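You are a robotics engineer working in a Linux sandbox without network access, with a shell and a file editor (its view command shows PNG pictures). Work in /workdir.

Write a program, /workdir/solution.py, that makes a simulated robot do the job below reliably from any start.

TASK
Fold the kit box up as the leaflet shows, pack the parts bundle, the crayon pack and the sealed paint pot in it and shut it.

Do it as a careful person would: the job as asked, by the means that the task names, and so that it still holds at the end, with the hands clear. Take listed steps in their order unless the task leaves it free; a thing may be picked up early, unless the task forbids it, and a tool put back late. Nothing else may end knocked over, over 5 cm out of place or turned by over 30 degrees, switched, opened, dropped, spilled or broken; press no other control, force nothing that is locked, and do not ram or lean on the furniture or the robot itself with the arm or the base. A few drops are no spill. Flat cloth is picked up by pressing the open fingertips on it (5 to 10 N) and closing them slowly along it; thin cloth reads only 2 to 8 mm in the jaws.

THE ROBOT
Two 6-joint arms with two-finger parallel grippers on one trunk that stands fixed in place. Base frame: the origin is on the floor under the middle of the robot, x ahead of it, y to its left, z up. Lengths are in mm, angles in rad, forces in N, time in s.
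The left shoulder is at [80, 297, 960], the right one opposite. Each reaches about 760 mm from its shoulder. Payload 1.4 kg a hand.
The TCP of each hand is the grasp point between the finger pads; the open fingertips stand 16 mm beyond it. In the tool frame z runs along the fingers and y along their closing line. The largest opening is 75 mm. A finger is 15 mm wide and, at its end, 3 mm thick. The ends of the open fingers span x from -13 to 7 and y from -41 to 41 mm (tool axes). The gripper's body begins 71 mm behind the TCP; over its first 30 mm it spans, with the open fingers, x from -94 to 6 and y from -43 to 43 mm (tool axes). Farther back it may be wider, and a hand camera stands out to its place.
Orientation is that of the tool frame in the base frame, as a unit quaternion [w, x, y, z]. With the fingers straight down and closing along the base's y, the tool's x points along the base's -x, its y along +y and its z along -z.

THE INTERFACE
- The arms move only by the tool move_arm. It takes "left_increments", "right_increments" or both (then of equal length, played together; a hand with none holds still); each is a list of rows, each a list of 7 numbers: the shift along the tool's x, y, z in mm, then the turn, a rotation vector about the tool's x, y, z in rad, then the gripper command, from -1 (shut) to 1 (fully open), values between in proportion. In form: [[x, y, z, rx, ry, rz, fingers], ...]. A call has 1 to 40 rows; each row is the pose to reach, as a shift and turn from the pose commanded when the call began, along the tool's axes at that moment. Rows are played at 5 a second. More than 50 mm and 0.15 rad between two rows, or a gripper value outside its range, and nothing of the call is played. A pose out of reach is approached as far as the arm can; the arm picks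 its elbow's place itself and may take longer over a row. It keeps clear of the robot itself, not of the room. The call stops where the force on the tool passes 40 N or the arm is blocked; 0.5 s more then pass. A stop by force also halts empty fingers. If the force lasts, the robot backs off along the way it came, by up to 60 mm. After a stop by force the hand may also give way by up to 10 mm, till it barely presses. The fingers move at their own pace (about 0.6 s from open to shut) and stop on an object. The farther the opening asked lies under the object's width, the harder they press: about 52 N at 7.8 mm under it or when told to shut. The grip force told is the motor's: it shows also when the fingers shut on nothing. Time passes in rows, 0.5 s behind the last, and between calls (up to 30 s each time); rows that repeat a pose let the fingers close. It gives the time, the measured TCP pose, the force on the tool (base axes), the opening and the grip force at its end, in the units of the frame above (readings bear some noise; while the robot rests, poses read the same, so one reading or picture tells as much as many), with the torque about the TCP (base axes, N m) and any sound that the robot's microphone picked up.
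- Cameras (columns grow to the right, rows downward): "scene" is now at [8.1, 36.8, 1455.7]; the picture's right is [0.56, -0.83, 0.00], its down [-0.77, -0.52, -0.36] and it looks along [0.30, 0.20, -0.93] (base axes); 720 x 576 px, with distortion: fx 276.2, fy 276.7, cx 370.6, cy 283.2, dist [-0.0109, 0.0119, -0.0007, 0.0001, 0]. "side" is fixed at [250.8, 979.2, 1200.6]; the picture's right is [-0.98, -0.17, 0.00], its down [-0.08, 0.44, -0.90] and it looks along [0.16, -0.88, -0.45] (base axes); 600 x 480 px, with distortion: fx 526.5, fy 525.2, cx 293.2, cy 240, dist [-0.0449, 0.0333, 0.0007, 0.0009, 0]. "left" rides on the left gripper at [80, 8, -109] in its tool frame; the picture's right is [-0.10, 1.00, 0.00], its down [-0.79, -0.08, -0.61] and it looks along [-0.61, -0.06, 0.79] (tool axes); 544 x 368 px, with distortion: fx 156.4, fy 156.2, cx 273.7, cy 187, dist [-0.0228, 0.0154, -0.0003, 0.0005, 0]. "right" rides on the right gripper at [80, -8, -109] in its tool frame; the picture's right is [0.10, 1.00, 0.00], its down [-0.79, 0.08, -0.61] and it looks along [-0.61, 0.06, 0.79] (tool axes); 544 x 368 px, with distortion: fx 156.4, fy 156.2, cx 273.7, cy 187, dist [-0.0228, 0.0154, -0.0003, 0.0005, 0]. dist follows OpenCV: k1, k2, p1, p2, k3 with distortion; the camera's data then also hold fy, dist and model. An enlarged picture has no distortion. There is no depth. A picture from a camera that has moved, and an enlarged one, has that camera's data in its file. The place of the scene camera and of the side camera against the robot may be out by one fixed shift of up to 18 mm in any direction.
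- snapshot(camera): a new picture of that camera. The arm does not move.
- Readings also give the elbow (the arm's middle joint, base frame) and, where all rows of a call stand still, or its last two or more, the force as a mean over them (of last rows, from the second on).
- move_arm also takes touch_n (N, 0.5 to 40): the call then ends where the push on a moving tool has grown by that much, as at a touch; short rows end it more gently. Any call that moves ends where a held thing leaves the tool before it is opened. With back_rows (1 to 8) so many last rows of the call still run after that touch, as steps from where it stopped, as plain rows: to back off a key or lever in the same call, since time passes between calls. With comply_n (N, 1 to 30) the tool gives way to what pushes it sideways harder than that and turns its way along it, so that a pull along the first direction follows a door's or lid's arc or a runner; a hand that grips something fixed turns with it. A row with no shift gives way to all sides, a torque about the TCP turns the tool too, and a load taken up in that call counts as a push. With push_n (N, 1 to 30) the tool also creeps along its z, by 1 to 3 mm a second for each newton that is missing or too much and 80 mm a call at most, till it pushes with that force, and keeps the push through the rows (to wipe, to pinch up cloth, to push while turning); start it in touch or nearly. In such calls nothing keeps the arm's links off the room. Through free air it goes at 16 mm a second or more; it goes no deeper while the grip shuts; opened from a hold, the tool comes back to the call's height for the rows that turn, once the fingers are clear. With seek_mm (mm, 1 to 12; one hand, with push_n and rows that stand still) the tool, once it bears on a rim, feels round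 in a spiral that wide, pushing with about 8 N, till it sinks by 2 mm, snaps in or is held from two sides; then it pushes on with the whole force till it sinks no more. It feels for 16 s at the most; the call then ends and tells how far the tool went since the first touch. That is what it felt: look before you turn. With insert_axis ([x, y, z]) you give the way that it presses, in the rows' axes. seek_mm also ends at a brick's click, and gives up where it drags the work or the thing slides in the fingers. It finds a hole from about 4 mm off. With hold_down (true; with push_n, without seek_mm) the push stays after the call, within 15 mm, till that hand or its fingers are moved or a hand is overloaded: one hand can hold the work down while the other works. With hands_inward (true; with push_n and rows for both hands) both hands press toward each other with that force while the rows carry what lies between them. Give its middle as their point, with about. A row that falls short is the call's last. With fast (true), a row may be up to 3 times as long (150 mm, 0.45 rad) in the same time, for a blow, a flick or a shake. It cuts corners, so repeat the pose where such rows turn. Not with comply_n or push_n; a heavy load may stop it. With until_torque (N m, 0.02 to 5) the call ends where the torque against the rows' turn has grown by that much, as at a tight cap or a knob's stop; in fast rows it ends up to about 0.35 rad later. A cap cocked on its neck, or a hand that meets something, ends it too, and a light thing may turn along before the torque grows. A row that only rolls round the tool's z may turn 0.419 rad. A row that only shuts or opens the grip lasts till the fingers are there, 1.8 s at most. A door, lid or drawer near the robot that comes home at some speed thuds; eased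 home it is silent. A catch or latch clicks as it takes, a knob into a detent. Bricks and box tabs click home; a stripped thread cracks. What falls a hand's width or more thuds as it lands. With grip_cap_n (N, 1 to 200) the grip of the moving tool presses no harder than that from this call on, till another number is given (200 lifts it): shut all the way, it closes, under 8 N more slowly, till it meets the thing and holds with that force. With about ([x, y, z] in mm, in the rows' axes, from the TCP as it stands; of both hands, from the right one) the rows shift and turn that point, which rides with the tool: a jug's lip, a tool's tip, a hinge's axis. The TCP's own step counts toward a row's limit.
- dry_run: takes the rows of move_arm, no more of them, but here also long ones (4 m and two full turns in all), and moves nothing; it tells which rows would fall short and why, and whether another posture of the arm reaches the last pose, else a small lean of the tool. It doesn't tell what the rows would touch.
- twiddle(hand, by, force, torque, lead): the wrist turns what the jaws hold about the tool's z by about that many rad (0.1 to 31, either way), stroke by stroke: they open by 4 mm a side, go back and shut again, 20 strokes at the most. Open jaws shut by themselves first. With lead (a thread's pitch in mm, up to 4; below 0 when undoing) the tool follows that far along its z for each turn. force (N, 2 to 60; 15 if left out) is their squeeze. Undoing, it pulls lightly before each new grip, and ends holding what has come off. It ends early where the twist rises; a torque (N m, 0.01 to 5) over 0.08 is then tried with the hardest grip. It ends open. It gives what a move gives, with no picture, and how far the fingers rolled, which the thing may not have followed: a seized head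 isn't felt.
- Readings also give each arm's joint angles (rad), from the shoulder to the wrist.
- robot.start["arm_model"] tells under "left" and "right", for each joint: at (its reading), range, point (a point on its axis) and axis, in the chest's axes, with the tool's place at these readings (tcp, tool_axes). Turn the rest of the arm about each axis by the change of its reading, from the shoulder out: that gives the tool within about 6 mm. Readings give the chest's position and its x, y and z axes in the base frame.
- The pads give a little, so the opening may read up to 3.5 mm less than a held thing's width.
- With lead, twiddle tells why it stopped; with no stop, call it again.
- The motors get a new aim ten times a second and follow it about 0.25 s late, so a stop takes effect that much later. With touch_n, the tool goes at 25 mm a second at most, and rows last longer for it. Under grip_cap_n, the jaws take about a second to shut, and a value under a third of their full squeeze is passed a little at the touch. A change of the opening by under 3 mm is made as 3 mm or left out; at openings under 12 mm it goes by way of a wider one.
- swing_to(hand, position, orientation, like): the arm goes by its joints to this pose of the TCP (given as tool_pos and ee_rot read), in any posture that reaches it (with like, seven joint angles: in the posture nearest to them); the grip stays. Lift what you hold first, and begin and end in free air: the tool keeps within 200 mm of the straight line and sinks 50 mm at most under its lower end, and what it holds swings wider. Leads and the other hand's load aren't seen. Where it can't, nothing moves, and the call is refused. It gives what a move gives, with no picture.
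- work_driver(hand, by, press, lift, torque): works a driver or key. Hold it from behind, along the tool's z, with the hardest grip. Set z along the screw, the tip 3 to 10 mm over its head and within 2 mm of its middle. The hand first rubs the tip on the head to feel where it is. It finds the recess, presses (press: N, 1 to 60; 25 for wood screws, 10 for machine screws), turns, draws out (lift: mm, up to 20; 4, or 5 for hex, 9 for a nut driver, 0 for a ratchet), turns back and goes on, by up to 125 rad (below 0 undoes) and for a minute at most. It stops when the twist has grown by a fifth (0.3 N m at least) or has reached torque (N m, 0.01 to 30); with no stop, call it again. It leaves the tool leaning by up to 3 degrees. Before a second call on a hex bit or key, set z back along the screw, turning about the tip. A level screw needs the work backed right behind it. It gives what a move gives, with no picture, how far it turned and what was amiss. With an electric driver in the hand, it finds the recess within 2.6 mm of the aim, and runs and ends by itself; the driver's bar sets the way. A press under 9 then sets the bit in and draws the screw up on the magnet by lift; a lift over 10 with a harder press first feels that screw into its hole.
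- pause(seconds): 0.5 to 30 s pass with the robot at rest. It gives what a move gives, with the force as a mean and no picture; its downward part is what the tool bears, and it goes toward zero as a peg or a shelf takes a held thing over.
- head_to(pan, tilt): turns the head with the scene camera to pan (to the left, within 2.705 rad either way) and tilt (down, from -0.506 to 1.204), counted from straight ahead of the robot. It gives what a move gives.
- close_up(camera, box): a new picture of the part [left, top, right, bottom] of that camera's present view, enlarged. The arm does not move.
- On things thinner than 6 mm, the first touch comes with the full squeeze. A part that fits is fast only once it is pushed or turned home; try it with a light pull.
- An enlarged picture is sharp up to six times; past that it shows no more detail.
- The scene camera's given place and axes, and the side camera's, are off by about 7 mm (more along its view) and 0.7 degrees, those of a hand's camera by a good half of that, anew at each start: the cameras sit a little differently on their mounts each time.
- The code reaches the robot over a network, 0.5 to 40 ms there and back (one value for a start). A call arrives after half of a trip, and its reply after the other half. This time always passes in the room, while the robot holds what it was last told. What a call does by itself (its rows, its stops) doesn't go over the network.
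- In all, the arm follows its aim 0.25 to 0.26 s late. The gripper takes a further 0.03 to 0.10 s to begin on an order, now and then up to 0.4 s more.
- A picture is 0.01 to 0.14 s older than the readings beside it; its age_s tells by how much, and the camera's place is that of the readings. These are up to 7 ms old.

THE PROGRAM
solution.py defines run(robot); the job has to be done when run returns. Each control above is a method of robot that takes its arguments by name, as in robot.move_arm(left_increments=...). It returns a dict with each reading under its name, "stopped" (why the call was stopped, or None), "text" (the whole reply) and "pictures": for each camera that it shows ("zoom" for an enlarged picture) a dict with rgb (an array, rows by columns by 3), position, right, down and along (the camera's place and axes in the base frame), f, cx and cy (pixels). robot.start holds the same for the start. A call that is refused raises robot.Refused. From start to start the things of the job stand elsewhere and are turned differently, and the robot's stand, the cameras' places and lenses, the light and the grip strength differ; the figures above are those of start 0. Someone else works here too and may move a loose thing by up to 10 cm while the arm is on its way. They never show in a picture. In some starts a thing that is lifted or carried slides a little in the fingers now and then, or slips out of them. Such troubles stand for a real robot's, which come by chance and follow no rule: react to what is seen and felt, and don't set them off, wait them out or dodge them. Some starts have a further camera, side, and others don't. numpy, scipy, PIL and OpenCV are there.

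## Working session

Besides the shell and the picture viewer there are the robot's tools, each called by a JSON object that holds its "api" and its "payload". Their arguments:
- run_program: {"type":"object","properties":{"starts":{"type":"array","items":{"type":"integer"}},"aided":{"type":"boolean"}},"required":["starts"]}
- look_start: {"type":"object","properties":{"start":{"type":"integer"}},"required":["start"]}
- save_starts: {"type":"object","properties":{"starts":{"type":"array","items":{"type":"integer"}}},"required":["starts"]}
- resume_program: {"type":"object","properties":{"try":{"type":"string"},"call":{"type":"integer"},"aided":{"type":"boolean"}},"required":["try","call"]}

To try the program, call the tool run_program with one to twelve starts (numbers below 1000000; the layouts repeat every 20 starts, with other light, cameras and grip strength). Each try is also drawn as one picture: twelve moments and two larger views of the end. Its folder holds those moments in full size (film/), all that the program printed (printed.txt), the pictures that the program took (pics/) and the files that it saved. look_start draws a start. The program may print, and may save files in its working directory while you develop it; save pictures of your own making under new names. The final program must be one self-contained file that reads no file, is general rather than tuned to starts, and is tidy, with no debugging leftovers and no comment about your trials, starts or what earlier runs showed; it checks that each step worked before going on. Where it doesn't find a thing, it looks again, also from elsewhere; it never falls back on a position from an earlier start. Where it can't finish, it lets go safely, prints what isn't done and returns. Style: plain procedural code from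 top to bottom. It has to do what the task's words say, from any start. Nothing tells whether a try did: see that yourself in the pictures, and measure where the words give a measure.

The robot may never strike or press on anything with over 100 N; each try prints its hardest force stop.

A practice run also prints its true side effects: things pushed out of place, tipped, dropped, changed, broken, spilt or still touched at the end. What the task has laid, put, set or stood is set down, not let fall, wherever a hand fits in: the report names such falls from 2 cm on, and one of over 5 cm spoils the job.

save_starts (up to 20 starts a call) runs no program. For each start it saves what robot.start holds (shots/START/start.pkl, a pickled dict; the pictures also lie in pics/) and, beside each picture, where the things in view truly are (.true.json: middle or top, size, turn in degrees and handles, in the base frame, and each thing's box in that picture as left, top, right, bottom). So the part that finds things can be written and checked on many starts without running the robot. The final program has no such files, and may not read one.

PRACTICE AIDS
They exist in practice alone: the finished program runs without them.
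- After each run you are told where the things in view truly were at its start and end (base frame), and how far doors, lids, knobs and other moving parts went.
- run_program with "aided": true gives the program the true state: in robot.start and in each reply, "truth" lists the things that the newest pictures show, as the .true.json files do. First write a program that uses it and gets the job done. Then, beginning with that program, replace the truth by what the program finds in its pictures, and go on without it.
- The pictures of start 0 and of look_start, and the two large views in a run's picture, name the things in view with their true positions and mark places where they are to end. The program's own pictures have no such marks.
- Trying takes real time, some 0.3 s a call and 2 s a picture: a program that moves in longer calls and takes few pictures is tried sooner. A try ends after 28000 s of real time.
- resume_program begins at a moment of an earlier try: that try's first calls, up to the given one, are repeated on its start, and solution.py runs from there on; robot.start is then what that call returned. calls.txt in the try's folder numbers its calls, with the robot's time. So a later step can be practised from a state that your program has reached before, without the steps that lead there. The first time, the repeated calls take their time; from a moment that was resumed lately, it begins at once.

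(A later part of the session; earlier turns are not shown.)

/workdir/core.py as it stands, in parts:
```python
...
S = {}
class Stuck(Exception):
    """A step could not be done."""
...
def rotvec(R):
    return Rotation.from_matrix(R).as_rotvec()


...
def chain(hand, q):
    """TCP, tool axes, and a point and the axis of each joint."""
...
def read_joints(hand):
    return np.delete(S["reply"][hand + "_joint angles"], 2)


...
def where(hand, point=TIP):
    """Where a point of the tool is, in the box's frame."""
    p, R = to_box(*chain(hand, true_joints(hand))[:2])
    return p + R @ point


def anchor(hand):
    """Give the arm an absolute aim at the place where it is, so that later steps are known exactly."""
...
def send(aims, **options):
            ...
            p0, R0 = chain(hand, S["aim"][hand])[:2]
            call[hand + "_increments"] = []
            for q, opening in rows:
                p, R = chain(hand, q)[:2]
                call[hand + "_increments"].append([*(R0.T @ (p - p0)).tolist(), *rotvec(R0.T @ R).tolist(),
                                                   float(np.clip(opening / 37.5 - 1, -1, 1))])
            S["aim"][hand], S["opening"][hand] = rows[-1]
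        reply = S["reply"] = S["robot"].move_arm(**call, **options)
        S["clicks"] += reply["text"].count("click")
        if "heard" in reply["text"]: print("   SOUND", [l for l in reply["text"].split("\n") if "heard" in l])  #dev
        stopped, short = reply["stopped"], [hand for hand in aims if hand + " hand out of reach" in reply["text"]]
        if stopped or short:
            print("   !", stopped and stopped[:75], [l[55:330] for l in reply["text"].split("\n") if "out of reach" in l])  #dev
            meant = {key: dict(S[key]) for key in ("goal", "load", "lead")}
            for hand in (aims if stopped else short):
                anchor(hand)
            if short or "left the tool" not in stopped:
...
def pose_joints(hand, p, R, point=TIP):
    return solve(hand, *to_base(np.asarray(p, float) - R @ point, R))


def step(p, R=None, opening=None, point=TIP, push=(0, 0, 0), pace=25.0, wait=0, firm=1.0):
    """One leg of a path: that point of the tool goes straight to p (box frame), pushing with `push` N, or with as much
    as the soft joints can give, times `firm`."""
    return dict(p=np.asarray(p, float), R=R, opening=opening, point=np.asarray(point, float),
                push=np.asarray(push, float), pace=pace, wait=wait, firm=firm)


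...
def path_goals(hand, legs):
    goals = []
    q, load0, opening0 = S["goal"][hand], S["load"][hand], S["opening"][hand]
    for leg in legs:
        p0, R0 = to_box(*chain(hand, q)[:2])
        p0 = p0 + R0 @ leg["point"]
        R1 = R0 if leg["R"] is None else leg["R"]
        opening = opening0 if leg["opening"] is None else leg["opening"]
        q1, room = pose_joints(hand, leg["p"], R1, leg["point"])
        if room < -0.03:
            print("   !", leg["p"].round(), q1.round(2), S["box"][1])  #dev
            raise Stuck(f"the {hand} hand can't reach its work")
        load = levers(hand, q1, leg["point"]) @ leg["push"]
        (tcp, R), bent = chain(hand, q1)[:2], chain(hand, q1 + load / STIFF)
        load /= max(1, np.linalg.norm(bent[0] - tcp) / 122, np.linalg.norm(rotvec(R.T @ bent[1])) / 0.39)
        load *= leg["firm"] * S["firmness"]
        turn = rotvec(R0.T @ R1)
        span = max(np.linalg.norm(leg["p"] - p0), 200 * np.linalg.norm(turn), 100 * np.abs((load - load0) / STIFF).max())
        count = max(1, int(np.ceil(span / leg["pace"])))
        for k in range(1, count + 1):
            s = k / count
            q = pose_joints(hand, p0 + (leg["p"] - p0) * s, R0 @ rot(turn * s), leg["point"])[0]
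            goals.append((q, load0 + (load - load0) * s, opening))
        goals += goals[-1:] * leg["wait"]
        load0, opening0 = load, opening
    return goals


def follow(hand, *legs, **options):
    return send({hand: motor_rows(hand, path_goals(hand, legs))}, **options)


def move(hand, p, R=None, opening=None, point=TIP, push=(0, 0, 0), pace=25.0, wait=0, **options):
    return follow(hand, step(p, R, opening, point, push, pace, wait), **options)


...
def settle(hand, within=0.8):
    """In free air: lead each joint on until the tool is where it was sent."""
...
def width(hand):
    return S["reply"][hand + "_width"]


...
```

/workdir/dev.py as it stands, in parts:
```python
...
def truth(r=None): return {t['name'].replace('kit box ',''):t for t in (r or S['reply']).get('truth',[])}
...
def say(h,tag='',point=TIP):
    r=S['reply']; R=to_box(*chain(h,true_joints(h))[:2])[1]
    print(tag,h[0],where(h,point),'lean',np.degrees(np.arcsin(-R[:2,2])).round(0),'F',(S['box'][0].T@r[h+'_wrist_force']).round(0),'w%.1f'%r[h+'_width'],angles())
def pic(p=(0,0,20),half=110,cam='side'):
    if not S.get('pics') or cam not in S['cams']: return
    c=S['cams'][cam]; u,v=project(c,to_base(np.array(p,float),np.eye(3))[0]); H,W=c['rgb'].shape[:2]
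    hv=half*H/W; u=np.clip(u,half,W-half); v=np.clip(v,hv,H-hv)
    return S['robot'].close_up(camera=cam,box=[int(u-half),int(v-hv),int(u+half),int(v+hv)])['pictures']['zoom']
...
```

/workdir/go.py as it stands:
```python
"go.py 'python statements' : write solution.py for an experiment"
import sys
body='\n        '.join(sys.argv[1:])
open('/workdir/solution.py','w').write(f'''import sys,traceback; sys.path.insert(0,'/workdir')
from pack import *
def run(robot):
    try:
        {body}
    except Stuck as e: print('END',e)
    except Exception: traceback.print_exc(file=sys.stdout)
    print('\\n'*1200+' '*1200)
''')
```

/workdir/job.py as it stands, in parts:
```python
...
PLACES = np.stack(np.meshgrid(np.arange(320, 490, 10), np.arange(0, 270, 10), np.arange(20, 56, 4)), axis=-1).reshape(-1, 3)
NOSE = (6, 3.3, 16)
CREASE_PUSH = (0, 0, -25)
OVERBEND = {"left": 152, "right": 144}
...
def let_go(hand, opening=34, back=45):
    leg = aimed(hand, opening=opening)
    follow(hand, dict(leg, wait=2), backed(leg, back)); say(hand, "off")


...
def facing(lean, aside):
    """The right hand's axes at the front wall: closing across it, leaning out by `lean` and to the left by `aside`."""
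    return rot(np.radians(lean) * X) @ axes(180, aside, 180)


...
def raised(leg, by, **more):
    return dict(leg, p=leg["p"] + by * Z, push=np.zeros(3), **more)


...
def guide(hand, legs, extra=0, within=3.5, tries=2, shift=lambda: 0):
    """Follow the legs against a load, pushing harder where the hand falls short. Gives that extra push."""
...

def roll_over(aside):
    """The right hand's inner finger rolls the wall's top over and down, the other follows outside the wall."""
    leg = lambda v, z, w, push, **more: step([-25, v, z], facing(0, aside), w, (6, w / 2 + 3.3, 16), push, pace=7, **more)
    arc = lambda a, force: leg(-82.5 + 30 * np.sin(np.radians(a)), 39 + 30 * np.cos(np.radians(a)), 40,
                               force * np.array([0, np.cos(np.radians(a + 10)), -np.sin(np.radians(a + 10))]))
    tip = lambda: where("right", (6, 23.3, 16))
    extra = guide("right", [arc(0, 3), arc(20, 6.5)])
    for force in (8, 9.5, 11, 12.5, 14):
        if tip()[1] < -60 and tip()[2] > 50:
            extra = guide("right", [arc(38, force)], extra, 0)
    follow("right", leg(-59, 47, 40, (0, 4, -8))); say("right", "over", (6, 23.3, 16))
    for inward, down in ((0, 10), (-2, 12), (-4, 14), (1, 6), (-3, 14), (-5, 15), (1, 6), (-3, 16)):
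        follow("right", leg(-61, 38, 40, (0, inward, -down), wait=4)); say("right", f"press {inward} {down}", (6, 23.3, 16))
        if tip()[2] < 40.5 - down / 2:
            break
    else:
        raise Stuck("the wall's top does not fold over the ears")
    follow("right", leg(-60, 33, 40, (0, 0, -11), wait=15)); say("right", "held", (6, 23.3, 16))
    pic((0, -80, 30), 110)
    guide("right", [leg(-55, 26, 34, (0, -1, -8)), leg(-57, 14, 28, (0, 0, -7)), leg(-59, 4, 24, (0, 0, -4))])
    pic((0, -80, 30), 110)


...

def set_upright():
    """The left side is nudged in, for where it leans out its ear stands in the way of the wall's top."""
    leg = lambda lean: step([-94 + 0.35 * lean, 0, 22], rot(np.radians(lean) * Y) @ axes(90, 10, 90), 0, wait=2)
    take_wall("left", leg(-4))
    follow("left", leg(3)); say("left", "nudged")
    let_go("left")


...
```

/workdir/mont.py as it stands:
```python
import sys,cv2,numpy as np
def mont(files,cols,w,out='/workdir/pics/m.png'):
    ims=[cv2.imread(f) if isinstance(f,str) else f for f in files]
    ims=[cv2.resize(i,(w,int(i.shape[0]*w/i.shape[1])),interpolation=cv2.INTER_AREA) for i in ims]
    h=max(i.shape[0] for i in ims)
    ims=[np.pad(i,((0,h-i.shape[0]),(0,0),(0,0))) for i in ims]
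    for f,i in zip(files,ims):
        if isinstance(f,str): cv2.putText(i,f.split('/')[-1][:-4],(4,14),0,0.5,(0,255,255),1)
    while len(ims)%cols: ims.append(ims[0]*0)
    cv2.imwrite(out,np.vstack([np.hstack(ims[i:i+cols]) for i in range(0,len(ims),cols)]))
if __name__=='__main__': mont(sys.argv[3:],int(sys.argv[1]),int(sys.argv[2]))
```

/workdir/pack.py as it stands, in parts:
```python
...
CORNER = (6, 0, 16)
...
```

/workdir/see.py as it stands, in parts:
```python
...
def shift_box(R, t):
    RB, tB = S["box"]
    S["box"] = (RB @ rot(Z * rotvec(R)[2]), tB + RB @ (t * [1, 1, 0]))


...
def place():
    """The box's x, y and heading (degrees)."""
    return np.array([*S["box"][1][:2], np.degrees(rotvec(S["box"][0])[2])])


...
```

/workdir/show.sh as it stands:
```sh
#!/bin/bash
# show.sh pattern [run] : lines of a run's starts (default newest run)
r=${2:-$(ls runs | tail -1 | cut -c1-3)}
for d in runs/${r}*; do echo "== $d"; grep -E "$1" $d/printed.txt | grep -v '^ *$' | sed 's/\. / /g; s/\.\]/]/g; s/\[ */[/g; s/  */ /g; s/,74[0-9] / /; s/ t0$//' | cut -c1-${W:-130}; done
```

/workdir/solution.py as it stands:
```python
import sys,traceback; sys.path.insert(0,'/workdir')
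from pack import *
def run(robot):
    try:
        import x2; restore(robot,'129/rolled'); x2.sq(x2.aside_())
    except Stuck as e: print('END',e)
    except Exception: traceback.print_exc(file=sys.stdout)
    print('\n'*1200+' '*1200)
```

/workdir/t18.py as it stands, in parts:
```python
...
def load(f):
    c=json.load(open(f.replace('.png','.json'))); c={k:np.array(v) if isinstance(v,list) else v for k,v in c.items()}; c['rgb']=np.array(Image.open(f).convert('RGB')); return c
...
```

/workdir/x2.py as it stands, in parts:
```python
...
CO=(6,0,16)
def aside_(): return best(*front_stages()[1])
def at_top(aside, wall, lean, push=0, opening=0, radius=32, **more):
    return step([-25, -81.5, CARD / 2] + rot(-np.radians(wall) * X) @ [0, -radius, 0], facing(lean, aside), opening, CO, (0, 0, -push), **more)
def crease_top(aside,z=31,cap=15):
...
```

{"api": "resume_program", "payload": {"try": "129_start24", "call": 207, "aided": true}}

```text
start 24: the program ran to its end; ended at 376 s after 12 calls; force stops 0; side effects: none; picture: runs/132_start24/film.png
truly, at the start (base frame, mm): kit box middle [431.0, 137.0, 741.0], turned 54.0 degrees; parts bundle middle [594.0, -34.0, 755.0], turned 146.0 degrees; kit box inside top [430.0, 138.0, 743.0], turned 54.0 degrees; crayon pack middle [639.0, 33.0, 755.0], turned 146.0 degrees; sealed paint pot middle [684.0, 99.0, 759.0], turned 146.0 degrees; kit box left front ear middle [446.0, -13.0, 741.0], turned to 0.0 degrees (shut 90.0, open 0.0); kit box left side middle [365.0, 46.0, 741.0], turned to 0.0 degrees (shut 90.0, open 0.0); kit box back wall middle [350.0, 196.0, 741.0], turned to -0.0 degrees (shut 90.0, open 0.0); kit box lid middle [274.0, 253.0, 741.0], turned to 0.0 degrees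 (shut 90.0, open 0.0); kit box right back ear middle [418.0, 286.0, 741.0], turned to 0.0 degrees (shut 90.0, open 0.0); kit box right lid wing middle [333.0, 337.0, 741.0], turned to 0.0 degrees (shut 90.0, open 0.0); kit box left lid wing middle [211.0, 171.0, 741.0], turned to 0.0 degrees (shut 90.0, open 0.0); kit box left back ear middle [285.0, 105.0, 741.0], turned to 0.0 degrees (shut 90.0, open 0.0); kit box lid flap middle [201.0, 306.0, 741.0], turned to 0.0 degrees (shut 90.0, open 0.0); kit box right side middle [498.0, 228.0, 741.0], turned to 0.0 degrees (shut 90.0, open 0.0); kit box front wall middle [512.0, 78.0, 741.0], turned to -0.0 degrees (shut 90.0, open 0.0)
truly, at the end (base frame, mm): kit box middle [416.0, 173.0, 742.0], turned 53.0 degrees; parts bundle middle [596.0, -34.0, 755.0], turned 145.0 degrees; kit box inside top [415.0, 174.0, 743.0], turned 53.0 degrees; crayon pack middle [641.0, 32.0, 755.0], turned 146.0 degrees; sealed paint pot middle [686.0, 98.0, 759.0], turned 146.0 degrees; kit box left front ear middle [436.0, 68.0, 761.0], turned to 89.4 degrees (shut 90.0, open 0.0); kit box inner wall middle [476.0, 128.0, 762.0], turned to 101.2 degrees (shut 90.0, open 0.0); kit box front wall middle [482.0, 124.0, 760.0], turned to 89.3 degrees (shut 90.0, open 0.0); kit box wall top middle [479.0, 126.0, 779.0], turned to 77.5 degrees (shut 90.0, open 0.0); kit box right back ear middle [394.0, 309.0, 760.0], turned to -2.8 degrees (shut 90.0, open 0.0); kit box left side middle [360.0, 97.0, 760.0], turned to 87.9 degrees (shut 90.0, open 0.0); kit box right side middle [473.0, 249.0, 760.0], turned to 88.2 degrees (shut 90.0, open 0.0); kit box back wall middle [336.0, 233.0, 742.0], turned to -0.2 degrees (shut 90.0, open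 0.0); kit box right lid wing middle [320.0, 374.0, 742.0], turned to 0.8 degrees (shut 90.0, open 0.0); kit box left back ear middle [278.0, 154.0, 760.0], turned to -9.5 degrees (shut 90.0, open 0.0); kit box lid middle [260.0, 290.0, 741.0], turned to 0.2 degrees (shut 90.0, open 0.0)
truly, parts that move: kit box left front ear turns from 90 (shut) to 0 (open) degrees: 0 at the start, 0 to 90.5 on the way, 89.4 at the end; kit box left side turns from 90 (shut) to 0 (open) degrees: 0 at the start, 0 to 90.1 on the way, 87.9 at the end; kit box back wall turns from 90 (shut) to 0 (open) degrees: -0 at the start, -1 to 0.7 on the way, -0.2 at the end; kit box lid turns from 90 (shut) to 0 (open) degrees: 0 at the start, -0.4 to 0.2 on the way, 0.2 at the end; kit box right back ear turns from 90 (shut) to 0 (open) degrees: 0 at the start, -2.8 to 0 on the way, -2.8 at the end; kit box right lid wing turns from 90 (shut) to 0 (open) degrees: 0 at the start, 0 to 0.8 on the way, 0.8 at the end; kit box left lid wing turns from 90 (shut) to 0 (open) degrees: 0 at the start, 0 to 0 on the way, 0 at the end; kit box left back ear turns from 90 (shut) to 0 (open) degrees: 0 at the start, -9.5 to 0 on the way, -9.5 at the end
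lean [-40.  -0.] F [-4.  0.  1.] w23.4  box 416,173,742 53 t0
     [89.3, 77.5, 101.2, 87.9, 88.2]
```

```bash
cd /workdir; W=170 ./show.sh '.'
```

```text
== runs/132_start24
before l [99.6 56.2 8.5] lean [-2 24] F [1 1 1] w2.1 
out l [105.9 53.8 12.1] lean [1 22] F [-3 4 3] w2.1 RS=90 WT=96 BW=-1 box 419,171 53 t1
 ! stopped in row 9 (right hand): the held thing left the tool; the commanded []
hard g22 r [-28.9 -82.3 6.1] lean [-39 -0] F [-4 -1 0] w8.8 LS=88 WT=71 IW=109 LID=-0 box 415,172 54 t1
 [89.9, 70.9, 109.3, 87.6, 88.7]
open g0 r [-27.9 -80 6.6] lean [-39 -1] F [-2 -0 1] w24.1 WT=73 IW=87 box 416,172 54 t1
 [87.6, 73.2, 87.3, 87.6, 88.7]
 ! stopped in row 4 (right hand): the held thing left the tool; the commanded []
hard g42 r [-28.6 -81.7 6.2] lean [-39 -0] F [-3 -1 -0] w8.8 WT=72 IW=109 box 415,173 53 t1
 [90.0, 71.5, 108.7, 87.6, 88.5]
off l [115.6 64.4 81.4] lean [-1 25] F [-0 -1 -3] w40.2 
left off g43 r [-27.8 -81.8 6.9] lean [-39 -0] F [-3 1 1] w8.8 
 [89.9, 71.5, 108.8, 87.6, 88.5]
open g0 r [-27.8 -81.9 6.9] lean [-39 -0] F [-3 -0 0] w23.4 WT=76 IW=102 box 416,172 53
 [89.4, 76.5, 102.1, 87.8, 88.4]
hard g51 r [-26.7 -82.1 7.9] lean [-40 -0] F [-3 1 0] w8.8 RS=88 box 416,173 53
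 [89.6, 77.0, 103.5, 87.9, 88.3]
open g0 r [-26.7 -82.1 7.9] lean [-40 -0] F [-4 0 1] w23.4 box 416,173 53
 [89.3, 77.5, 101.2, 87.9, 88.2]
```

```bash
cd /workdir; cat >> x2.py <<'E'
def sq(aside):
    leg = lambda z, w, force=0, v=0, **more: step([-25, v - 79, z], facing(0, aside), w, (6, 0, 16), (0, 0, -force), **more)
    g=lambda t: (say("right",t+" g%.0f"%S['reply']['right_grip_force'],CO), print('    ',[truth()[k]['now'] for k in ('front wall','wall top','inner wall','left side','right side') if k in truth()], np.degrees(S['aim']['right']-read_joints('right')).round(0)))
    follow("right", *[leg(6, w, 0, pace=4, wait=1) for w in (21,17,13,9)], leg(6, 0, 0, wait=3), grip_cap_n=200); g("hard")
    let_go("left", 40, 58)
    for w in (9,12.5):
        follow("right", leg(6, w, 0, wait=4)); g(f"w{w}")
    follow("right", leg(6, 0, 0, wait=3)); g("hard")
    shift_box(np.eye(3), (where("right", (6, 0, 16)) - [0, -79, 0]) * Y)
    follow("right", leg(6, 24, wait=2), leg(52, 24))
    anchor("right")
    follow("right", leg(50, 0, 0, 1, wait=2))
    settle("right")
    follow("right", leg(38, 0, 0, 1, pace=3)); g("on top")
    for force in (6,9,12,15,18,21):
        try: follow("right", leg(39, 0, force, 1, pace=5, wait=2)); g(f"press {force}")
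        except Stuck: print(S['lasttext']); raise
E
sed -i 's/^        S\["clicks"\] += reply\["text"\].count("click")/&\n        S["lasttext"] = reply["text"]  #dev/' core.py
python3 go.py "import x2; restore(robot,'129/rolled'); x2.sq(x2.aside_())"
```

```text
(no output)
```

{"api": "resume_program", "payload": {"try": "129_start24", "call": 207, "aided": true}}

```text
start 24: the program ran to its end; ended at 386 s after 22 calls; force stops 0; side effects: kit box front is still touched; kit box inner is still touched; picture: runs/133_start24/film.png
truly, at the start (base frame, mm): kit box middle [431.0, 137.0, 741.0], turned 54.0 degrees; parts bundle middle [594.0, -34.0, 755.0], turned 146.0 degrees; kit box inside top [430.0, 138.0, 743.0], turned 54.0 degrees; crayon pack middle [639.0, 33.0, 755.0], turned 146.0 degrees; sealed paint pot middle [684.0, 99.0, 759.0], turned 146.0 degrees; kit box left front ear middle [446.0, -13.0, 741.0], turned to 0.0 degrees (shut 90.0, open 0.0); kit box left side middle [365.0, 46.0, 741.0], turned to 0.0 degrees (shut 90.0, open 0.0); kit box back wall middle [350.0, 196.0, 741.0], turned to -0.0 degrees (shut 90.0, open 0.0); kit box lid middle [274.0, 253.0, 741.0], turned to 0.0 degrees (shut 90.0, open 0.0); kit box right back ear middle [418.0, 286.0, 741.0], turned to 0.0 degrees (shut 90.0, open 0.0); kit box right lid wing middle [333.0, 337.0, 741.0], turned to 0.0 degrees (shut 90.0, open 0.0); kit box left lid wing middle [211.0, 171.0, 741.0], turned to 0.0 degrees (shut 90.0, open 0.0); kit box left back ear middle [285.0, 105.0, 741.0], turned to 0.0 degrees (shut 90.0, open 0.0); kit box lid flap middle [201.0, 306.0, 741.0], turned to 0.0 degrees (shut 90.0, open 0.0); kit box right side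 middle [498.0, 228.0, 741.0], turned to 0.0 degrees (shut 90.0, open 0.0); kit box front wall middle [512.0, 78.0, 741.0], turned to -0.0 degrees (shut 90.0, open 0.0)
truly, at the end (base frame, mm): kit box middle [400.0, 163.0, 742.0], turned 53.0 degrees; parts bundle middle [596.0, -34.0, 755.0], turned 145.0 degrees; kit box inside top [398.0, 164.0, 743.0], turned 53.0 degrees; crayon pack middle [641.0, 32.0, 755.0], turned 146.0 degrees; sealed paint pot middle [686.0, 98.0, 759.0], turned 146.0 degrees; kit box left front ear middle [418.0, 58.0, 761.0], turned to 89.5 degrees (shut 90.0, open 0.0); kit box inner wall middle [460.0, 117.0, 762.0], turned to 108.7 degrees (shut 90.0, open 0.0); kit box front wall middle [465.0, 113.0, 760.0], turned to 89.9 degrees (shut 90.0, open 0.0); kit box wall top middle [462.0, 115.0, 780.0], turned to 71.5 degrees (shut 90.0, open 0.0); kit box right back ear middle [378.0, 299.0, 761.0], turned to -2.7 degrees (shut 90.0, open 0.0); kit box left side middle [342.0, 87.0, 761.0], turned to 87.7 degrees (shut 90.0, open 0.0); kit box right side middle [457.0, 238.0, 761.0], turned to 87.7 degrees (shut 90.0, open 0.0); kit box back wall middle [320.0, 223.0, 742.0], turned to -0.4 degrees (shut 90.0, open 0.0); kit box right lid wing middle [305.0, 365.0, 742.0], turned to 0.8 degrees (shut 90.0, open 0.0); kit box lid middle [244.0, 281.0, 742.0], turned to -0.1 degrees (shut 90.0, open 0.0); kit box left back ear middle [261.0, 144.0, 760.0], turned to -9.5 degrees (shut 90.0, open 0.0)
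truly, parts that move: kit box left front ear turns from 90 (shut) to 0 (open) degrees: 0 at the start, 0 to 89.6 on the way, 89.5 at the end; kit box left side turns from 90 (shut) to 0 (open) degrees: 0 at the start, 0 to 90.1 on the way, 87.7 at the end; kit box back wall turns from 90 (shut) to 0 (open) degrees: -0 at the start, -2.1 to 1.2 on the way, -0.4 at the end; kit box lid turns from 90 (shut) to 0 (open) degrees: 0 at the start, -1.6 to 1.1 on the way, -0.1 at the end; kit box right back ear turns from 90 (shut) to 0 (open) degrees: 0 at the start, -2.8 to 0 on the way, -2.7 at the end; kit box right lid wing turns from 90 (shut) to 0 (open) degrees: 0 at the start, 0 to 0.8 on the way, 0.8 at the end; kit box left lid wing turns from 90 (shut) to 0 (open) degrees: 0 at the start, 0 to 0 on the way, 0 at the end; kit box left back ear turns from 90 (shut) to 0 (open) degrees: 0 at the start, -9.5 to 0 on the way, -9.5 at the end
n [-34.  -1.] F [ 1. -0.  8.] w8.4 
     [89.9, 71.5, 108.7, 87.7, 87.7] [-0.  4.  2.  9.  0.  0.]
```

```bash
cd /workdir; W=220 ./show.sh '.'
```

```text
== runs/133_start24
 ! stopped in row 5 (right hand): the held thing left the tool; the commanded []
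 ! stopped in row 4 (right hand): the held thing left the tool; the commanded []
hard g51 r [-32 -82.7 3.5] lean [-39 0] F [-3 -0 -0] w8.4 WT=71 IW=110 box 414,169 53 t1
 [89.9, 70.8, 109.5, 87.9, 92.4] [0 0 -1 -1 -0 0]
off l [107.1 80.9 74.1] lean [-4 24] F [3 -5 -2] w40.2 box 414,169 53 t1
w9 g12 r [-27.9 -80.6 6.4] lean [-39 -0] F [-2 -0 -1] w9.1 LS=88 RS=88 box 415,173 53
 [89.9, 70.4, 109.6, 87.6, 87.5] [-0 0 -1 -0 -0 0]
w12.5 g0 r [-27.1 -80.7 7.1] lean [-39 -0] F [-2 -0 0] w12.2 IW=108 box 416,173 53
 [89.5, 70.2, 107.7, 87.6, 87.6] [-0 0 -0 -0 -0 0]
hard g51 r [-27.1 -80.7 7.1] lean [-39 -0] F [-2 -1 -0] w8.4 IW=110 box 415,174 53
 [90.0, 70.1, 110.1, 87.6, 87.6] [-0 0 -0 -0 -0 0]
on top g51 r [-29.7 -77.1 34.3] lean [-39 -0] F [-2 -0 1] w8.4 BW=-2 LID=-2 box 411,173,765 53 t2
 [89.9, 71.7, 108.6, 87.7, 87.7] [0 1 -0 -1 -0 0]
press 6 g51 r [-44 -74.4 18.5] lean [-36 -1] F [-1 -0 3] w8.4 IW=108 BW=0 box 401,163,750 53 t5
 [89.9, 71.7, 108.5, 87.7, 87.7] [0 1 0 3 -0 0]
press 9 g51 r [-44.9 -74.2 17.3] lean [-36 -1] F [0 0 4] w8.4 box 401,163 53 t5
 [89.9, 71.8, 108.5, 87.7, 87.7] [0 2 1 5 0 0]
press 12 g51 r [-46.6 -72.8 13.5] lean [-35 -1] F [1 0 6] w8.4 box 401,163 53 t4
 [89.9, 71.7, 108.5, 87.7, 87.7] [-0 3 2 7 0 0]
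press 15 g51 r [-50.6 -72.2 5.3] lean [-34 -1] F [3 -0 7] w8.4 box 400,163 53
 [89.9, 71.5, 108.7, 87.7, 87.7] [-0 3 2 9 0 0]
press 18 g51 r [-51.6 -72 4.6] lean [-34 -1] F [-0 -0 8] w8.4 
 [89.9, 71.5, 108.7, 87.7, 87.7] [-0 4 2 9 0 0]
press 21 g51 r [-51.6 -72 4.6] lean [-34 -1] F [1 -0 8] w8.4 
 [89.9, 71.5, 108.7, 87.7, 87.7] [-0 4 2 9 0 0]
```

```bash
cd /workdir; cat > t21.py <<'E'
import x2
from x2 import *
S.update(pickle.load(open(glob.glob('/workdir/runs/124*/raised.pkl')[0],'rb')))
print(place(), aside_())
for aside in (28,34,40,46):
    print(aside,[round(float(pose_joints('right',l['p'],l['R'],l['point'])[1]),2) for lean in (26,0,-22,-30,-38,-45) for l in [at_top(aside,0,lean)]], pose_joints('right',l['p'],l['R'],l['point'])[0].round(2))
E
python3 t21.py; W=150 ./show.sh '.' 127; sed -n '/^def margins/,/^def [a-z_]*(/p' see.py
```

```text
[390.5 164.   52.9] 40
== runs/127_start24
above r [-25.8 -128.2 91.2] lean [-40 -8] F [5 -2 -1] w74.5 LFE=80 FW=43 WT=1 IW=1 box 409,170 52 t1
around r [-22 -82 37] lean [-41 1] F [-4 -1 1] w19.9 LFE=89 FW=86 WT=3 box 408,170 52
settled r [-23 -82.8 31.9] lean [-40 1] F [-3 -2 3] w19.9 
pinched r [-23.9 -91.7 33.8] lean [-40 1] F [-5 -1 0] w2.8 WT=5
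lay (70, 18, 0) g23 r [-23.9 -96.3 31.4] lean [-40 -13] F [-7 4 0] w2.4 LFE=84 FW=69 box 409,169 52
lay (50, 32, 2) g23 r [-25.2 -106.2 25.5] lean [-41 -23] F [-7 4 3] w2.4 LFE=81 FW=56 WT=3 box 410,169 53
lay (32, 20, 8) g24 r [-25.2 -104.4 23.1] lean [-40 -16] F [6 -3 6] w2.8 LS=80 WT=12 box 409,168 53
lay (15, 0, 12) g18 r [-25.6 -106.9 19.3] lean [-40 -2] F [2 -1 12] w3.8 FW=47 WT=39 IW=3
lay (0, -22, 12) g14 r [-26.3 -115 -3.5] lean [-40 16] F [3 -1 14] w2.8 LFE=85 FW=2 WT=103 IW=6
held r [-26.3 -115 -3.5] lean [-40 16] F [2 -1 14] w2.8 
back r [-25.1 -108.1 28.8] lean [-40 16] F [-0 -1 -4] w2.8 LFE=80 FW=44 WT=66 IW=2 box 409,168 52
off r [-59.7 -85.5 71.5] lean [-40 15] F [4 -1 -4] w29.7 RFE=87 FW=25 WT=59 box 409,167 53
KEEP top call 189 t 338.6 LS=81 RS=92 LFE=80 RFE=87 FW=25 WT=59 LBE=-10 box 409,167 53
def margins(hand, options, places):
    """For each option's legs and each place of the box: the least room to the joints' limits, the robot's shelf and the
    things on the table (rad, or 100 mm)."""
    (RB, tB), rooms = frames(places), []
    for legs in options.values():
        R = RB[:, None] @ [leg["R"] for leg in legs]
        tips = tB[:, None] + [leg["p"] for leg in legs] @ RB.swapaxes(1, 2)
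        p = tips - np.einsum("nmij,mj->nmi", R, [leg["point"] for leg in legs])
        balls = p[:, :, None] + HAND_BALLS[:, :3] @ R.swapaxes(2, 3)
        gap = (np.hypot(*np.maximum(balls[..., ::2] - SHELF, 0).T).T - HAND_BALLS[:, 3]).min(axis=2)
        gap += [2 * leg["push"][2] for leg in legs]
        if "clear" in S:
            gap = np.minimum(gap, lookup("clear", tips) + 0.6 * (tips[..., 2] - TABLE) - 8)
        rooms.append(np.minimum(solve(hand, p, R)[1], gap / 100).min(axis=1))
    return np.array(rooms)Traceback (most recent call last):
  File "/workdir/t21.py", line 6, in <module>
    print(aside,[round(float(pose_joints('right',l['p'],l['R'],l['point'])[1]),2) for lean in (26,0,-22,-30,-38,-45) for l in [at_top(aside,0,lean)]], pose_joints('right',l['p'],l['R'],l['point'])[0].round(2))
                                                                                                                                                                           ^
NameError: name 'l' is not defined
```

```bash
cd /workdir; cat > t21.py <<'E'
import x2
from x2 import *
S.update(pickle.load(open(glob.glob('/workdir/runs/124*/raised.pkl')[0],'rb')))
for aside in (28,34,40,46):
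    ls=[at_top(aside,0,lean) for lean in (26,0,-22,-30,-38,-45)]
    print(aside,[round(float(pose_joints('right',l['p'],l['R'],l['point'])[1]),2) for l in ls], np.degrees(pose_joints('right',ls[-1]['p'],ls[-1]['R'],CO)[0]).round())
E
python3 t21.py
```

```text
28 [0.22, 0.49, 0.62, 0.64, 0.65, 0.65] [ 57.  64.  75.   6. 131. -21.]
34 [0.49, 0.75, 0.88, 0.9, 0.91, 0.89] [ 56.  60.  86.  -8. 128. -26.]
40 [0.74, 1.0, 1.12, 1.14, 1.06, 0.95] [ 56.  58.  94. -21. 125. -30.]
46 [0.94, 1.21, 1.14, 1.07, 0.99, 0.92] [ 55.  57. 101. -33. 121. -34.]
```

```bash
cd /workdir; cp job.py job_v3.py; python3 - <<'E'
s=open('job.py').read()
a=s.index('def roll_over(aside):'); b=s.index('def set_upright():')
new='''def crease_top(aside):
    """The right hand pinches the strip at the wall's top and lays the wall flat under it, which creases that hinge."""
    outer = lambda v, z, lean, w, **more: step([-15, v, z], facing(lean, aside), w, (6, -w / 2, 16), **more)
    top = lambda wall, lean, push: step([-15, -81.5, CARD / 2] + rot(-np.radians(wall) * X) @ (-32 * Y), facing(lean, aside), 0,
                                        CORNER, (0, 0, -push), pace=12)
    follow("right", outer(-145, 72, 10, 0), outer(-165, 85, 10, 75, wait=1), outer(-165, 32, 10, 75), outer(-110, 31, 0, 75, pace=15),
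           outer(-92, 31, 0, 40, push=(0, 1, -1), pace=8), outer(-88, 31, 0, 20, push=(0, 1, -1), pace=5))
    settle("right", 1.5); say("right", "around", CORNER)
    follow("right", outer(-86, 31, 0, 10, pace=5), outer(-83, 31, 0, 0, pace=5, wait=5), grip_cap_n=15); say("right", "pinched", CORNER)
    if not 0.8 < width("right") < 6:
        raise Stuck("the fingers did not get hold of the front strip")
    shift_box(np.eye(3), (where("right", CORNER) + 82.5 * Y) * Y)
    follow("right", top(70, 18, 0), top(50, 32, 2), top(32, 20, 8), top(15, 0, 12), top(0, -22, 12)); say("right", "laid", CORNER)
    follow("right", dict(top(0, -45, 10), wait=20)); say("right", "held", CORNER)
    pic((0, -80, 40), 110)
    creased = width("right") > 0.8 and where("right", CORNER)[2] < 10
    follow("right", top(25, -35, 3), top(40, -25, 0))
    let_go("right", 30, 60)
    if not creased:
        raise Stuck("the wall's top did not fold")


def roll_over(aside):
    """The right hand's outer finger pushes the wall up, while the inner one rolls its top over and down."""
    leg = lambda v, z, w, lean, inward=0, down=0, pace=7: step([-25, v, z], facing(lean, aside), w, (6, w / 2 + 3.3, 16),
                                                               (0, inward, -down), pace=pace)
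    follow("right", leg(-110, 85, 36, 0, pace=25), leg(-145, 75, 36, 22, pace=25), leg(-145, 46, 36, 22, pace=15),
           leg(-105, 46, 36, 24, 2), leg(-75, 46, 36, 26, 4, 2)); say("right", "swept", (6, 21.3, 16))
    guide("right", [leg(-58, 43, 34, 26, 7, 3), leg(-51, 41, 33, 26, 8, 4)], tries=1)
    pic((0, -80, 40), 110)
    guide("right", [leg(-52, 30, 31, 20, 5, 10), leg(-54, 20, 29, 12, 2, 9)])
    guide("right", [leg(-57, 14, 26, 0, 0, 4)])


def click_home(aside):
    """Squeeze the double wall and stroke it down, then press on its top, till the tabs click into their slots."""
    leg = lambda z, w, force=0, v=0, **more: step([-25, v - 79, z], facing(0, aside), w, CORNER, (0, 0, -force), **more)
    g=lambda t: (say("right",t+" g%.0f"%S['reply']['right_grip_force'],CORNER), print('    ',[truth()[k]['now'] for k in ('front wall','wall top','inner wall','left side','right side') if k in truth()]))  #dev
    follow("right", *[leg(12, w, 3, pace=4, wait=1) for w in (22, 18, 14, 10)], leg(12, 0, 3, wait=3), grip_cap_n=200); g("squeezed")
    if not 6 < width("right") < 11:
        raise Stuck("the front wall did not roll over")
    let_go("left", 40, 58); g("left off")
    follow("right", leg(12, 9, 2, wait=4)); g("eased")
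    follow("right", leg(12, 12.5, 2, wait=4)); g("eased")
    follow("right", leg(12, 24, 0, wait=4)); g("open")


'''
s=s[:a]+new+s[b:]
s=s.replace("NOSE = (6, 3.3, 16)\n","NOSE, CORNER = (6, 3.3, 16), (6, 0, 16)\n")
open('job.py','w').write(s)
E
python3 go.py "restore(robot,'124/raised'); S['pics']=True" "crease_top(28); keep('top'); roll_over(28); keep('rolled'); click_home(28)"
```

```text
(no output)
```

{"api": "resume_program", "payload": {"try": "124_start24", "call": 173, "aided": true}}

```text
start 24: the program ran to its end; ended at 336 s after 10 calls; force stops 0; side effects: kit box right side is still touched; picture: runs/134_start24/film.png
truly, at the start (base frame, mm): kit box middle [431.0, 137.0, 741.0], turned 54.0 degrees; parts bundle middle [594.0, -34.0, 755.0], turned 146.0 degrees; kit box inside top [430.0, 138.0, 743.0], turned 54.0 degrees; crayon pack middle [639.0, 33.0, 755.0], turned 146.0 degrees; sealed paint pot middle [684.0, 99.0, 759.0], turned 146.0 degrees; kit box left front ear middle [446.0, -13.0, 741.0], turned to 0.0 degrees (shut 90.0, open 0.0); kit box left side middle [365.0, 46.0, 741.0], turned to 0.0 degrees (shut 90.0, open 0.0); kit box back wall middle [350.0, 196.0, 741.0], turned to -0.0 degrees (shut 90.0, open 0.0); kit box lid middle [274.0, 253.0, 741.0], turned to 0.0 degrees (shut 90.0, open 0.0); kit box right back ear middle [418.0, 286.0, 741.0], turned to 0.0 degrees (shut 90.0, open 0.0); kit box right lid wing middle [333.0, 337.0, 741.0], turned to 0.0 degrees (shut 90.0, open 0.0); kit box left lid wing middle [211.0, 171.0, 741.0], turned to 0.0 degrees (shut 90.0, open 0.0); kit box left back ear middle [285.0, 105.0, 741.0], turned to 0.0 degrees (shut 90.0, open 0.0); kit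 box lid flap middle [201.0, 306.0, 741.0], turned to 0.0 degrees (shut 90.0, open 0.0); kit box right side middle [498.0, 228.0, 741.0], turned to 0.0 degrees (shut 90.0, open 0.0); kit box front wall middle [512.0, 78.0, 741.0], turned to -0.0 degrees (shut 90.0, open 0.0)
truly, at the end (base frame, mm): kit box middle [408.0, 168.0, 742.0], turned 52.0 degrees; parts bundle middle [596.0, -34.0, 755.0], turned 145.0 degrees; kit box inside top [407.0, 169.0, 743.0], turned 52.0 degrees; crayon pack middle [641.0, 32.0, 755.0], turned 146.0 degrees; sealed paint pot middle [686.0, 98.0, 759.0], turned 146.0 degrees; kit box right back ear middle [387.0, 303.0, 760.0], turned to -2.8 degrees (shut 90.0, open 0.0); kit box right side middle [465.0, 242.0, 760.0], turned to 92.5 degrees (shut 90.0, open 0.0); kit box left front ear middle [427.0, 58.0, 764.0], turned to 79.7 degrees (shut 90.0, open 0.0); kit box inner wall middle [499.0, 98.0, 784.0], turned to 1.5 degrees (shut 90.0, open 0.0); kit box wall top middle [499.0, 98.0, 763.0], turned to 59.4 degrees (shut 90.0, open 0.0); kit box front wall middle [486.0, 108.0, 751.0], turned to 28.5 degrees (shut 90.0, open 0.0); kit box back wall middle [329.0, 229.0, 741.0], turned to 0.2 degrees (shut 90.0, open 0.0); kit box left side middle [349.0, 91.0, 760.0], turned to 80.5 degrees (shut 90.0, open 0.0); kit box right lid wing middle [315.0, 371.0, 742.0], turned to 0.8 degrees (shut 90.0, open 0.0); kit box right front ear middle [514.0, 175.0, 759.0], turned to 87.6 degrees (shut 90.0, open 0.0); kit box lid middle [254.0, 288.0, 742.0], turned to -0.1 degrees (shut 90.0, open 0.0)
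truly, parts that move: kit box left front ear turns from 90 (shut) to 0 (open) degrees: 0 at the start, 0 to 88.2 on the way, 79.7 at the end; kit box left side turns from 90 (shut) to 0 (open) degrees: 0 at the start, 0 to 81.9 on the way, 80.5 at the end; kit box back wall turns from 90 (shut) to 0 (open) degrees: -0 at the start, -0 to 0.9 on the way, 0.2 at the end; kit box lid turns from 90 (shut) to 0 (open) degrees: 0 at the start, -0.1 to 0 on the way, -0.1 at the end; kit box right back ear turns from 90 (shut) to 0 (open) degrees: 0 at the start, -2.9 to 0 on the way, -2.8 at the end; kit box right lid wing turns from 90 (shut) to 0 (open) degrees: 0 at the start, 0 to 0.8 on the way, 0.8 at the end; kit box left lid wing turns from 90 (shut) to 0 (open) degrees: 0 at the start, 0 to 0 on the way, 0 at the end; kit box left back ear turns from 90 (shut) to 0 (open) degrees: 0 at the start, 0 to 0 on the way, 0 at the end
  75.] [ 0.5  1.3  0.4  1.1  1.1 -0.2] [398.7 157.8 737.1]
END the right hand can't reach its work
```

```bash
cd /workdir; W=170 ./show.sh '.'
```

```text
== runs/134_start24
around r [-11.4 -85.7 33.4] lean [-29 1] F [-8 -1 2] w20.3 box 408,170 52
pinched r [-13 -92.8 32.9] lean [-28 1] F [-0 -2 2] w2.8 
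laid r [-16.8 -114.9 -5.2] lean [-28 18] F [-8 -1 12] w2.8 LFE=80 FW=2 WT=98 IW=11 box 409,169 52
held r [-16.2 -111.9 5 ] lean [-28 39] F [-0 1 15] w2.8 FW=19 WT=104 IW=13 box 409,169 53
off r [-35.9 -83.1 72.2] lean [-28 22] F [7 0 -1] w29.7 RFE=88 FW=28 WT=59 IW=2 box 408,168 52
KEEP top call 183 t 336.2 LS=80 RS=92 LFE=80 RFE=88 FW=28 WT=59 LBE=-10 box 408,168 52
 ! [-25 -145 75] [0.5 1.3 0.4 1.1 1.1 -0.2] [398.7 157.8 737.1]
END the right hand can't reach its work
```

```bash
cd /workdir; python3 - <<'E'
s=open('job.py').read()
s=s.replace('''    follow("right", dict(top(0, -45, 10), wait=20)); say("right", "held", CORNER)
''','''    follow("right", top(0, -34, 16)); say("right", "34", CORNER)
    follow("right", top(0, -45, 18)); say("right", "45", CORNER)
    follow("right", dict(top(0, -45, 18), wait=20)); say("right", "held", CORNER)
''')
open('job.py','w').write(s)
E
python3 go.py "restore(robot,'124/raised'); S['pics']=True" "crease_top(28); keep('top'); roll_over(40); keep('rolled'); click_home(28)"
```

```text
(no output)
```

{"api": "resume_program", "payload": {"try": "124_start24", "call": 173, "aided": true}}

```text
start 24: the program ran to its end; ended at 330 s after 9 calls; force stops 0; side effects: kit box front is still touched; kit box roll is still touched; kit box inner is still touched; kit box right side is still touched; picture: runs/135_start24/film.png
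truly, at the start (base frame, mm): kit box middle [431.0, 137.0, 741.0], turned 54.0 degrees; parts bundle middle [594.0, -34.0, 755.0], turned 146.0 degrees; kit box inside top [430.0, 138.0, 743.0], turned 54.0 degrees; crayon pack middle [639.0, 33.0, 755.0], turned 146.0 degrees; sealed paint pot middle [684.0, 99.0, 759.0], turned 146.0 degrees; kit box left front ear middle [446.0, -13.0, 741.0], turned to 0.0 degrees (shut 90.0, open 0.0); kit box left side middle [365.0, 46.0, 741.0], turned to 0.0 degrees (shut 90.0, open 0.0); kit box back wall middle [350.0, 196.0, 741.0], turned to -0.0 degrees (shut 90.0, open 0.0); kit box lid middle [274.0, 253.0, 741.0], turned to 0.0 degrees (shut 90.0, open 0.0); kit box right back ear middle [418.0, 286.0, 741.0], turned to 0.0 degrees (shut 90.0, open 0.0); kit box right lid wing middle [333.0, 337.0, 741.0], turned to 0.0 degrees (shut 90.0, open 0.0); kit box left lid wing middle [211.0, 171.0, 741.0], turned to 0.0 degrees (shut 90.0, open 0.0); kit box left back ear middle [285.0, 105.0, 741.0], turned to 0.0 degrees (shut 90.0, open 0.0); kit box lid flap middle [201.0, 306.0, 741.0], turned to 0.0 degrees (shut 90.0, open 0.0); kit box right side middle [498.0, 228.0, 741.0], turned to 0.0 degrees (shut 90.0, open 0.0); kit box front wall middle [512.0, 78.0, 741.0], turned to -0.0 degrees (shut 90.0, open 0.0)
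truly, at the end (base frame, mm): kit box middle [411.0, 169.0, 742.0], turned 53.0 degrees; parts bundle middle [596.0, -34.0, 755.0], turned 145.0 degrees; kit box inside top [410.0, 170.0, 743.0], turned 53.0 degrees; crayon pack middle [641.0, 32.0, 755.0], turned 146.0 degrees; sealed paint pot middle [686.0, 98.0, 759.0], turned 146.0 degrees; kit box inner wall middle [491.0, 109.0, 770.0], turned to 13.8 degrees (shut 90.0, open 0.0); kit box wall top middle [503.0, 100.0, 755.0], turned to 106.6 degrees (shut 90.0, open 0.0); kit box front wall middle [490.0, 109.0, 747.0], turned to 16.7 degrees (shut 90.0, open 0.0); kit box right back ear middle [388.0, 304.0, 760.0], turned to -2.8 degrees (shut 90.0, open 0.0); kit box left front ear middle [432.0, 60.0, 763.0], turned to 79.8 degrees (shut 90.0, open 0.0); kit box right side middle [467.0, 243.0, 761.0], turned to 92.5 degrees (shut 90.0, open 0.0); kit box right front ear middle [516.0, 178.0, 759.0], turned to 89.4 degrees (shut 90.0, open 0.0); kit box back wall middle [331.0, 229.0, 742.0], turned to -0.0 degrees (shut 90.0, open 0.0); kit box left side middle [353.0, 91.0, 760.0], turned to 80.5 degrees (shut 90.0, open 0.0); kit box right lid wing middle [315.0, 371.0, 742.0], turned to 0.8 degrees (shut 90.0, open 0.0); kit box lid middle [255.0, 286.0, 742.0], turned to -0.0 degrees (shut 90.0, open 0.0)
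truly, parts that move: kit box left front ear turns from 90 (shut) to 0 (open) degrees: 0 at the start, 0 to 88.5 on the way, 79.8 at the end; kit box left side turns from 90 (shut) to 0 (open) degrees: 0 at the start, 0 to 81.9 on the way, 80.5 at the end; kit box back wall turns from 90 (shut) to 0 (open) degrees: -0 at the start, -0 to 0.9 on the way, -0 at the end; kit box lid turns from 90 (shut) to 0 (open) degrees: 0 at the start, -0.1 to 0 on the way, -0 at the end; kit box right back ear turns from 90 (shut) to 0 (open) degrees: 0 at the start, -2.9 to 0 on the way, -2.8 at the end; kit box right lid wing turns from 90 (shut) to 0 (open) degrees: 0 at the start, 0 to 0.8 on the way, 0.8 at the end; kit box left lid wing turns from 90 (shut) to 0 (open) degrees: 0 at the start, 0 to 0 on the way, 0 at the end; kit box left back ear turns from 90 (shut) to 0 (open) degrees: 0 at the start, 0 to 0 on the way, 0 at the end
END stopped in row 4 (right hand): the arm was blocked; the commanded pose is now the measured one
```

```bash
cd /workdir; W=170 ./show.sh '.'; python3 mont.py 3 450 runs/135*/pics/*zoom.png
```

```text
== runs/135_start24
around r [-11.6 -85.7 32.8] lean [-29 1] F [-7 -1 1] w20.3 box 408,170 52
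pinched r [-12.6 -91.9 33.8] lean [-28 1] F [-7 -1 -1] w2.8 FW=86 IW=2 box 408,170 52
laid r [-14.7 -115.1 -3.6] lean [-28 19] F [5 -2 11] w2.8 LFE=80 FW=3 WT=98 IW=12 box 409,169 52
34 r [-16.7 -113.3 -4.9] lean [-28 28] F [1 -2 18] w2.8 FW=7 WT=102 IW=14
 ! stopped in row 4 (right hand): the arm was blocked; the commanded pose is n []
END stopped in row 4 (right hand): the arm was blocked; the commanded pose is now the measured one[ WARN:0@0.010] global loadsave.cpp:275 findDecoder imread_('runs/135*/pics/*zoom.png'): can't open/read file: check file path/integrity
Traceback (most recent call last):
  File "/workdir/mont.py", line 11, in <module>
    if __name__=='__main__': mont(sys.argv[3:],int(sys.argv[1]),int(sys.argv[2]))
                             ~~~~^^^^^^^^^^^^^^^^^^^^^^^^^^^^^^^^^^^^^^^^^^^^^^^^
  File "/workdir/mont.py", line 4, in mont
    ims=[cv2.resize(i,(w,int(i.shape[0]*w/i.shape[1])),interpolation=cv2.INTER_AREA) for i in ims]
                             ^^^^^^^
AttributeError: 'NoneType' object has no attribute 'shape'
```

```bash
cd /workdir; cat > x3.py <<'E'
from pack import *
def probe(hand,p,R,pt=CORNER):
    move(hand,np.add(p,[0,0,70]),R,0,pt); anchor(hand); move(hand,np.add(p,[0,0,5]),R,0,pt)
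    last=''
    for f in np.arange(8,40,1.5):
        try:
            follow(hand,step(p,R,0,pt,(0,0,-f),pace=5,wait=1,firm=1))
        except Stuck as e:
            print(last); print('  stop at',f,str(e)[:70]); break
        (p0,R0),(p1,R1)=chain(hand,S['aim'][hand])[:2],chain(hand,read_joints(hand))[:2]
        last=f"f {f} lag {np.degrees(S['aim'][hand]-read_joints(hand)).round(1)} {np.linalg.norm(p1-p0):.0f} mm {np.degrees(np.linalg.norm(rotvec(R0.T@R1))):.1f} deg F {S['reply'][hand+'_wrist_force']}"
    else: print(last)
    move(hand,np.add(p,[0,0,70]),R,0,pt)
E
python3 - <<'E'
s=open('/workdir/core.py').read()
s=s.replace('''        load /= max(1, np.linalg.norm(bent[0] - tcp) / 122, np.linalg.norm(rotvec(R.T @ bent[1])) / 0.39)
''','''        if not S.get("nolimit"):  #dev
            load /= max(1, np.linalg.norm(bent[0] - tcp) / 122, np.linalg.norm(rotvec(R.T @ bent[1])) / 0.39)
''')
open('/workdir/core.py','w').write(s)
E
python3 go.py "import x3; restore(robot,'124/raised'); S['nolimit']=1; move('right',[-25,-190,80],facing(10,40),0,CORNER)" "for u,v,lean,aside in ((-25,-175,0,40),(-25,-175,0,28),(-25,-175,0,14),(-60,-200,0,0),(-120,-260,0,0),(-120,-260,25,20)): print(u,v,lean,aside); x3.probe('right',[u,v,0],facing(lean,aside))"
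```

```text
(no output)
```

{"api": "resume_program", "payload": {"try": "124_start24", "call": 173, "aided": false}}

```text
start 24: the program ran to its end; ended at 325 s after 13 calls; force stops 2, the hardest at 40 N; side effects: kit box right side is still touched; picture: runs/136_start24/film.png
truly, at the start (base frame, mm): kit box middle [431.0, 137.0, 741.0], turned 54.0 degrees; parts bundle middle [594.0, -34.0, 755.0], turned 146.0 degrees; kit box inside top [430.0, 138.0, 743.0], turned 54.0 degrees; crayon pack middle [639.0, 33.0, 755.0], turned 146.0 degrees; sealed paint pot middle [684.0, 99.0, 759.0], turned 146.0 degrees; kit box left front ear middle [446.0, -13.0, 741.0], turned to 0.0 degrees (shut 90.0, open 0.0); kit box left side middle [365.0, 46.0, 741.0], turned to 0.0 degrees (shut 90.0, open 0.0); kit box back wall middle [350.0, 196.0, 741.0], turned to -0.0 degrees (shut 90.0, open 0.0); kit box lid middle [274.0, 253.0, 741.0], turned to 0.0 degrees (shut 90.0, open 0.0); kit box right back ear middle [418.0, 286.0, 741.0], turned to 0.0 degrees (shut 90.0, open 0.0); kit box right lid wing middle [333.0, 337.0, 741.0], turned to 0.0 degrees (shut 90.0, open 0.0); kit box left lid wing middle [211.0, 171.0, 741.0], turned to 0.0 degrees (shut 90.0, open 0.0); kit box left back ear middle [285.0, 105.0, 741.0], turned to 0.0 degrees (shut 90.0, open 0.0); kit box lid flap middle [201.0, 306.0, 741.0], turned to 0.0 degrees (shut 90.0, open 0.0); kit box right side middle [498.0, 228.0, 741.0], turned to 0.0 degrees (shut 90.0, open 0.0); kit box front wall middle [512.0, 78.0, 741.0], turned to -0.0 degrees (shut 90.0, open 0.0)
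truly, at the end (base frame, mm): kit box middle [408.0, 171.0, 742.0], turned 52.0 degrees; parts bundle middle [596.0, -34.0, 755.0], turned 145.0 degrees; kit box inside top [407.0, 172.0, 743.0], turned 52.0 degrees; crayon pack middle [641.0, 32.0, 755.0], turned 146.0 degrees; sealed paint pot middle [686.0, 98.0, 759.0], turned 146.0 degrees; kit box right back ear middle [388.0, 306.0, 760.0], turned to -2.8 degrees (shut 90.0, open 0.0); kit box right side middle [465.0, 244.0, 760.0], turned to 92.5 degrees (shut 90.0, open 0.0); kit box inner wall middle [508.0, 93.0, 784.0], turned to 1.2 degrees (shut 90.0, open 0.0); kit box wall top middle [496.0, 102.0, 769.0], turned to 1.2 degrees (shut 90.0, open 0.0); kit box back wall middle [329.0, 232.0, 742.0], turned to 0.0 degrees (shut 90.0, open 0.0); kit box front wall middle [483.0, 112.0, 754.0], turned to 42.5 degrees (shut 90.0, open 0.0); kit box left front ear middle [427.0, 61.0, 763.0], turned to 79.7 degrees (shut 90.0, open 0.0); kit box right lid wing middle [316.0, 374.0, 742.0], turned to 0.8 degrees (shut 90.0, open 0.0); kit box right front ear middle [513.0, 178.0, 759.0], turned to 89.2 degrees (shut 90.0, open 0.0); goods board middle [642.0, 31.0, 743.0], turned 145.0 degrees; kit box lid middle [254.0, 291.0, 742.0], turned to -0.0 degrees (shut 90.0, open 0.0)
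truly, parts that move: kit box left front ear turns from 90 (shut) to 0 (open) degrees: 0 at the start, 0 to 88.2 on the way, 79.7 at the end; kit box left side turns from 90 (shut) to 0 (open) degrees: 0 at the start, 0 to 81.9 on the way, 81.9 at the end; kit box back wall turns from 90 (shut) to 0 (open) degrees: -0 at the start, -0 to 0.9 on the way, 0 at the end; kit box lid turns from 90 (shut) to 0 (open) degrees: 0 at the start, -0.1 to 0 on the way, -0 at the end; kit box right back ear turns from 90 (shut) to 0 (open) degrees: 0 at the start, -2.9 to 0 on the way, -2.8 at the end; kit box right lid wing turns from 90 (shut) to 0 (open) degrees: 0 at the start, 0 to 0.8 on the way, 0.8 at the end; kit box left lid wing turns from 90 (shut) to 0 (open) degrees: 0 at the start, 0 to 0 on the way, 0 at the end; kit box left back ear turns from 90 (shut) to 0 (open) degrees: 0 at the start, 0 to 0 on the way, 0 at the end
  70.] [ 0.6  1.3  0.4  1.2  1.5 -0.3] [390.5 164.  737.1]
END the right hand can't reach its work
```

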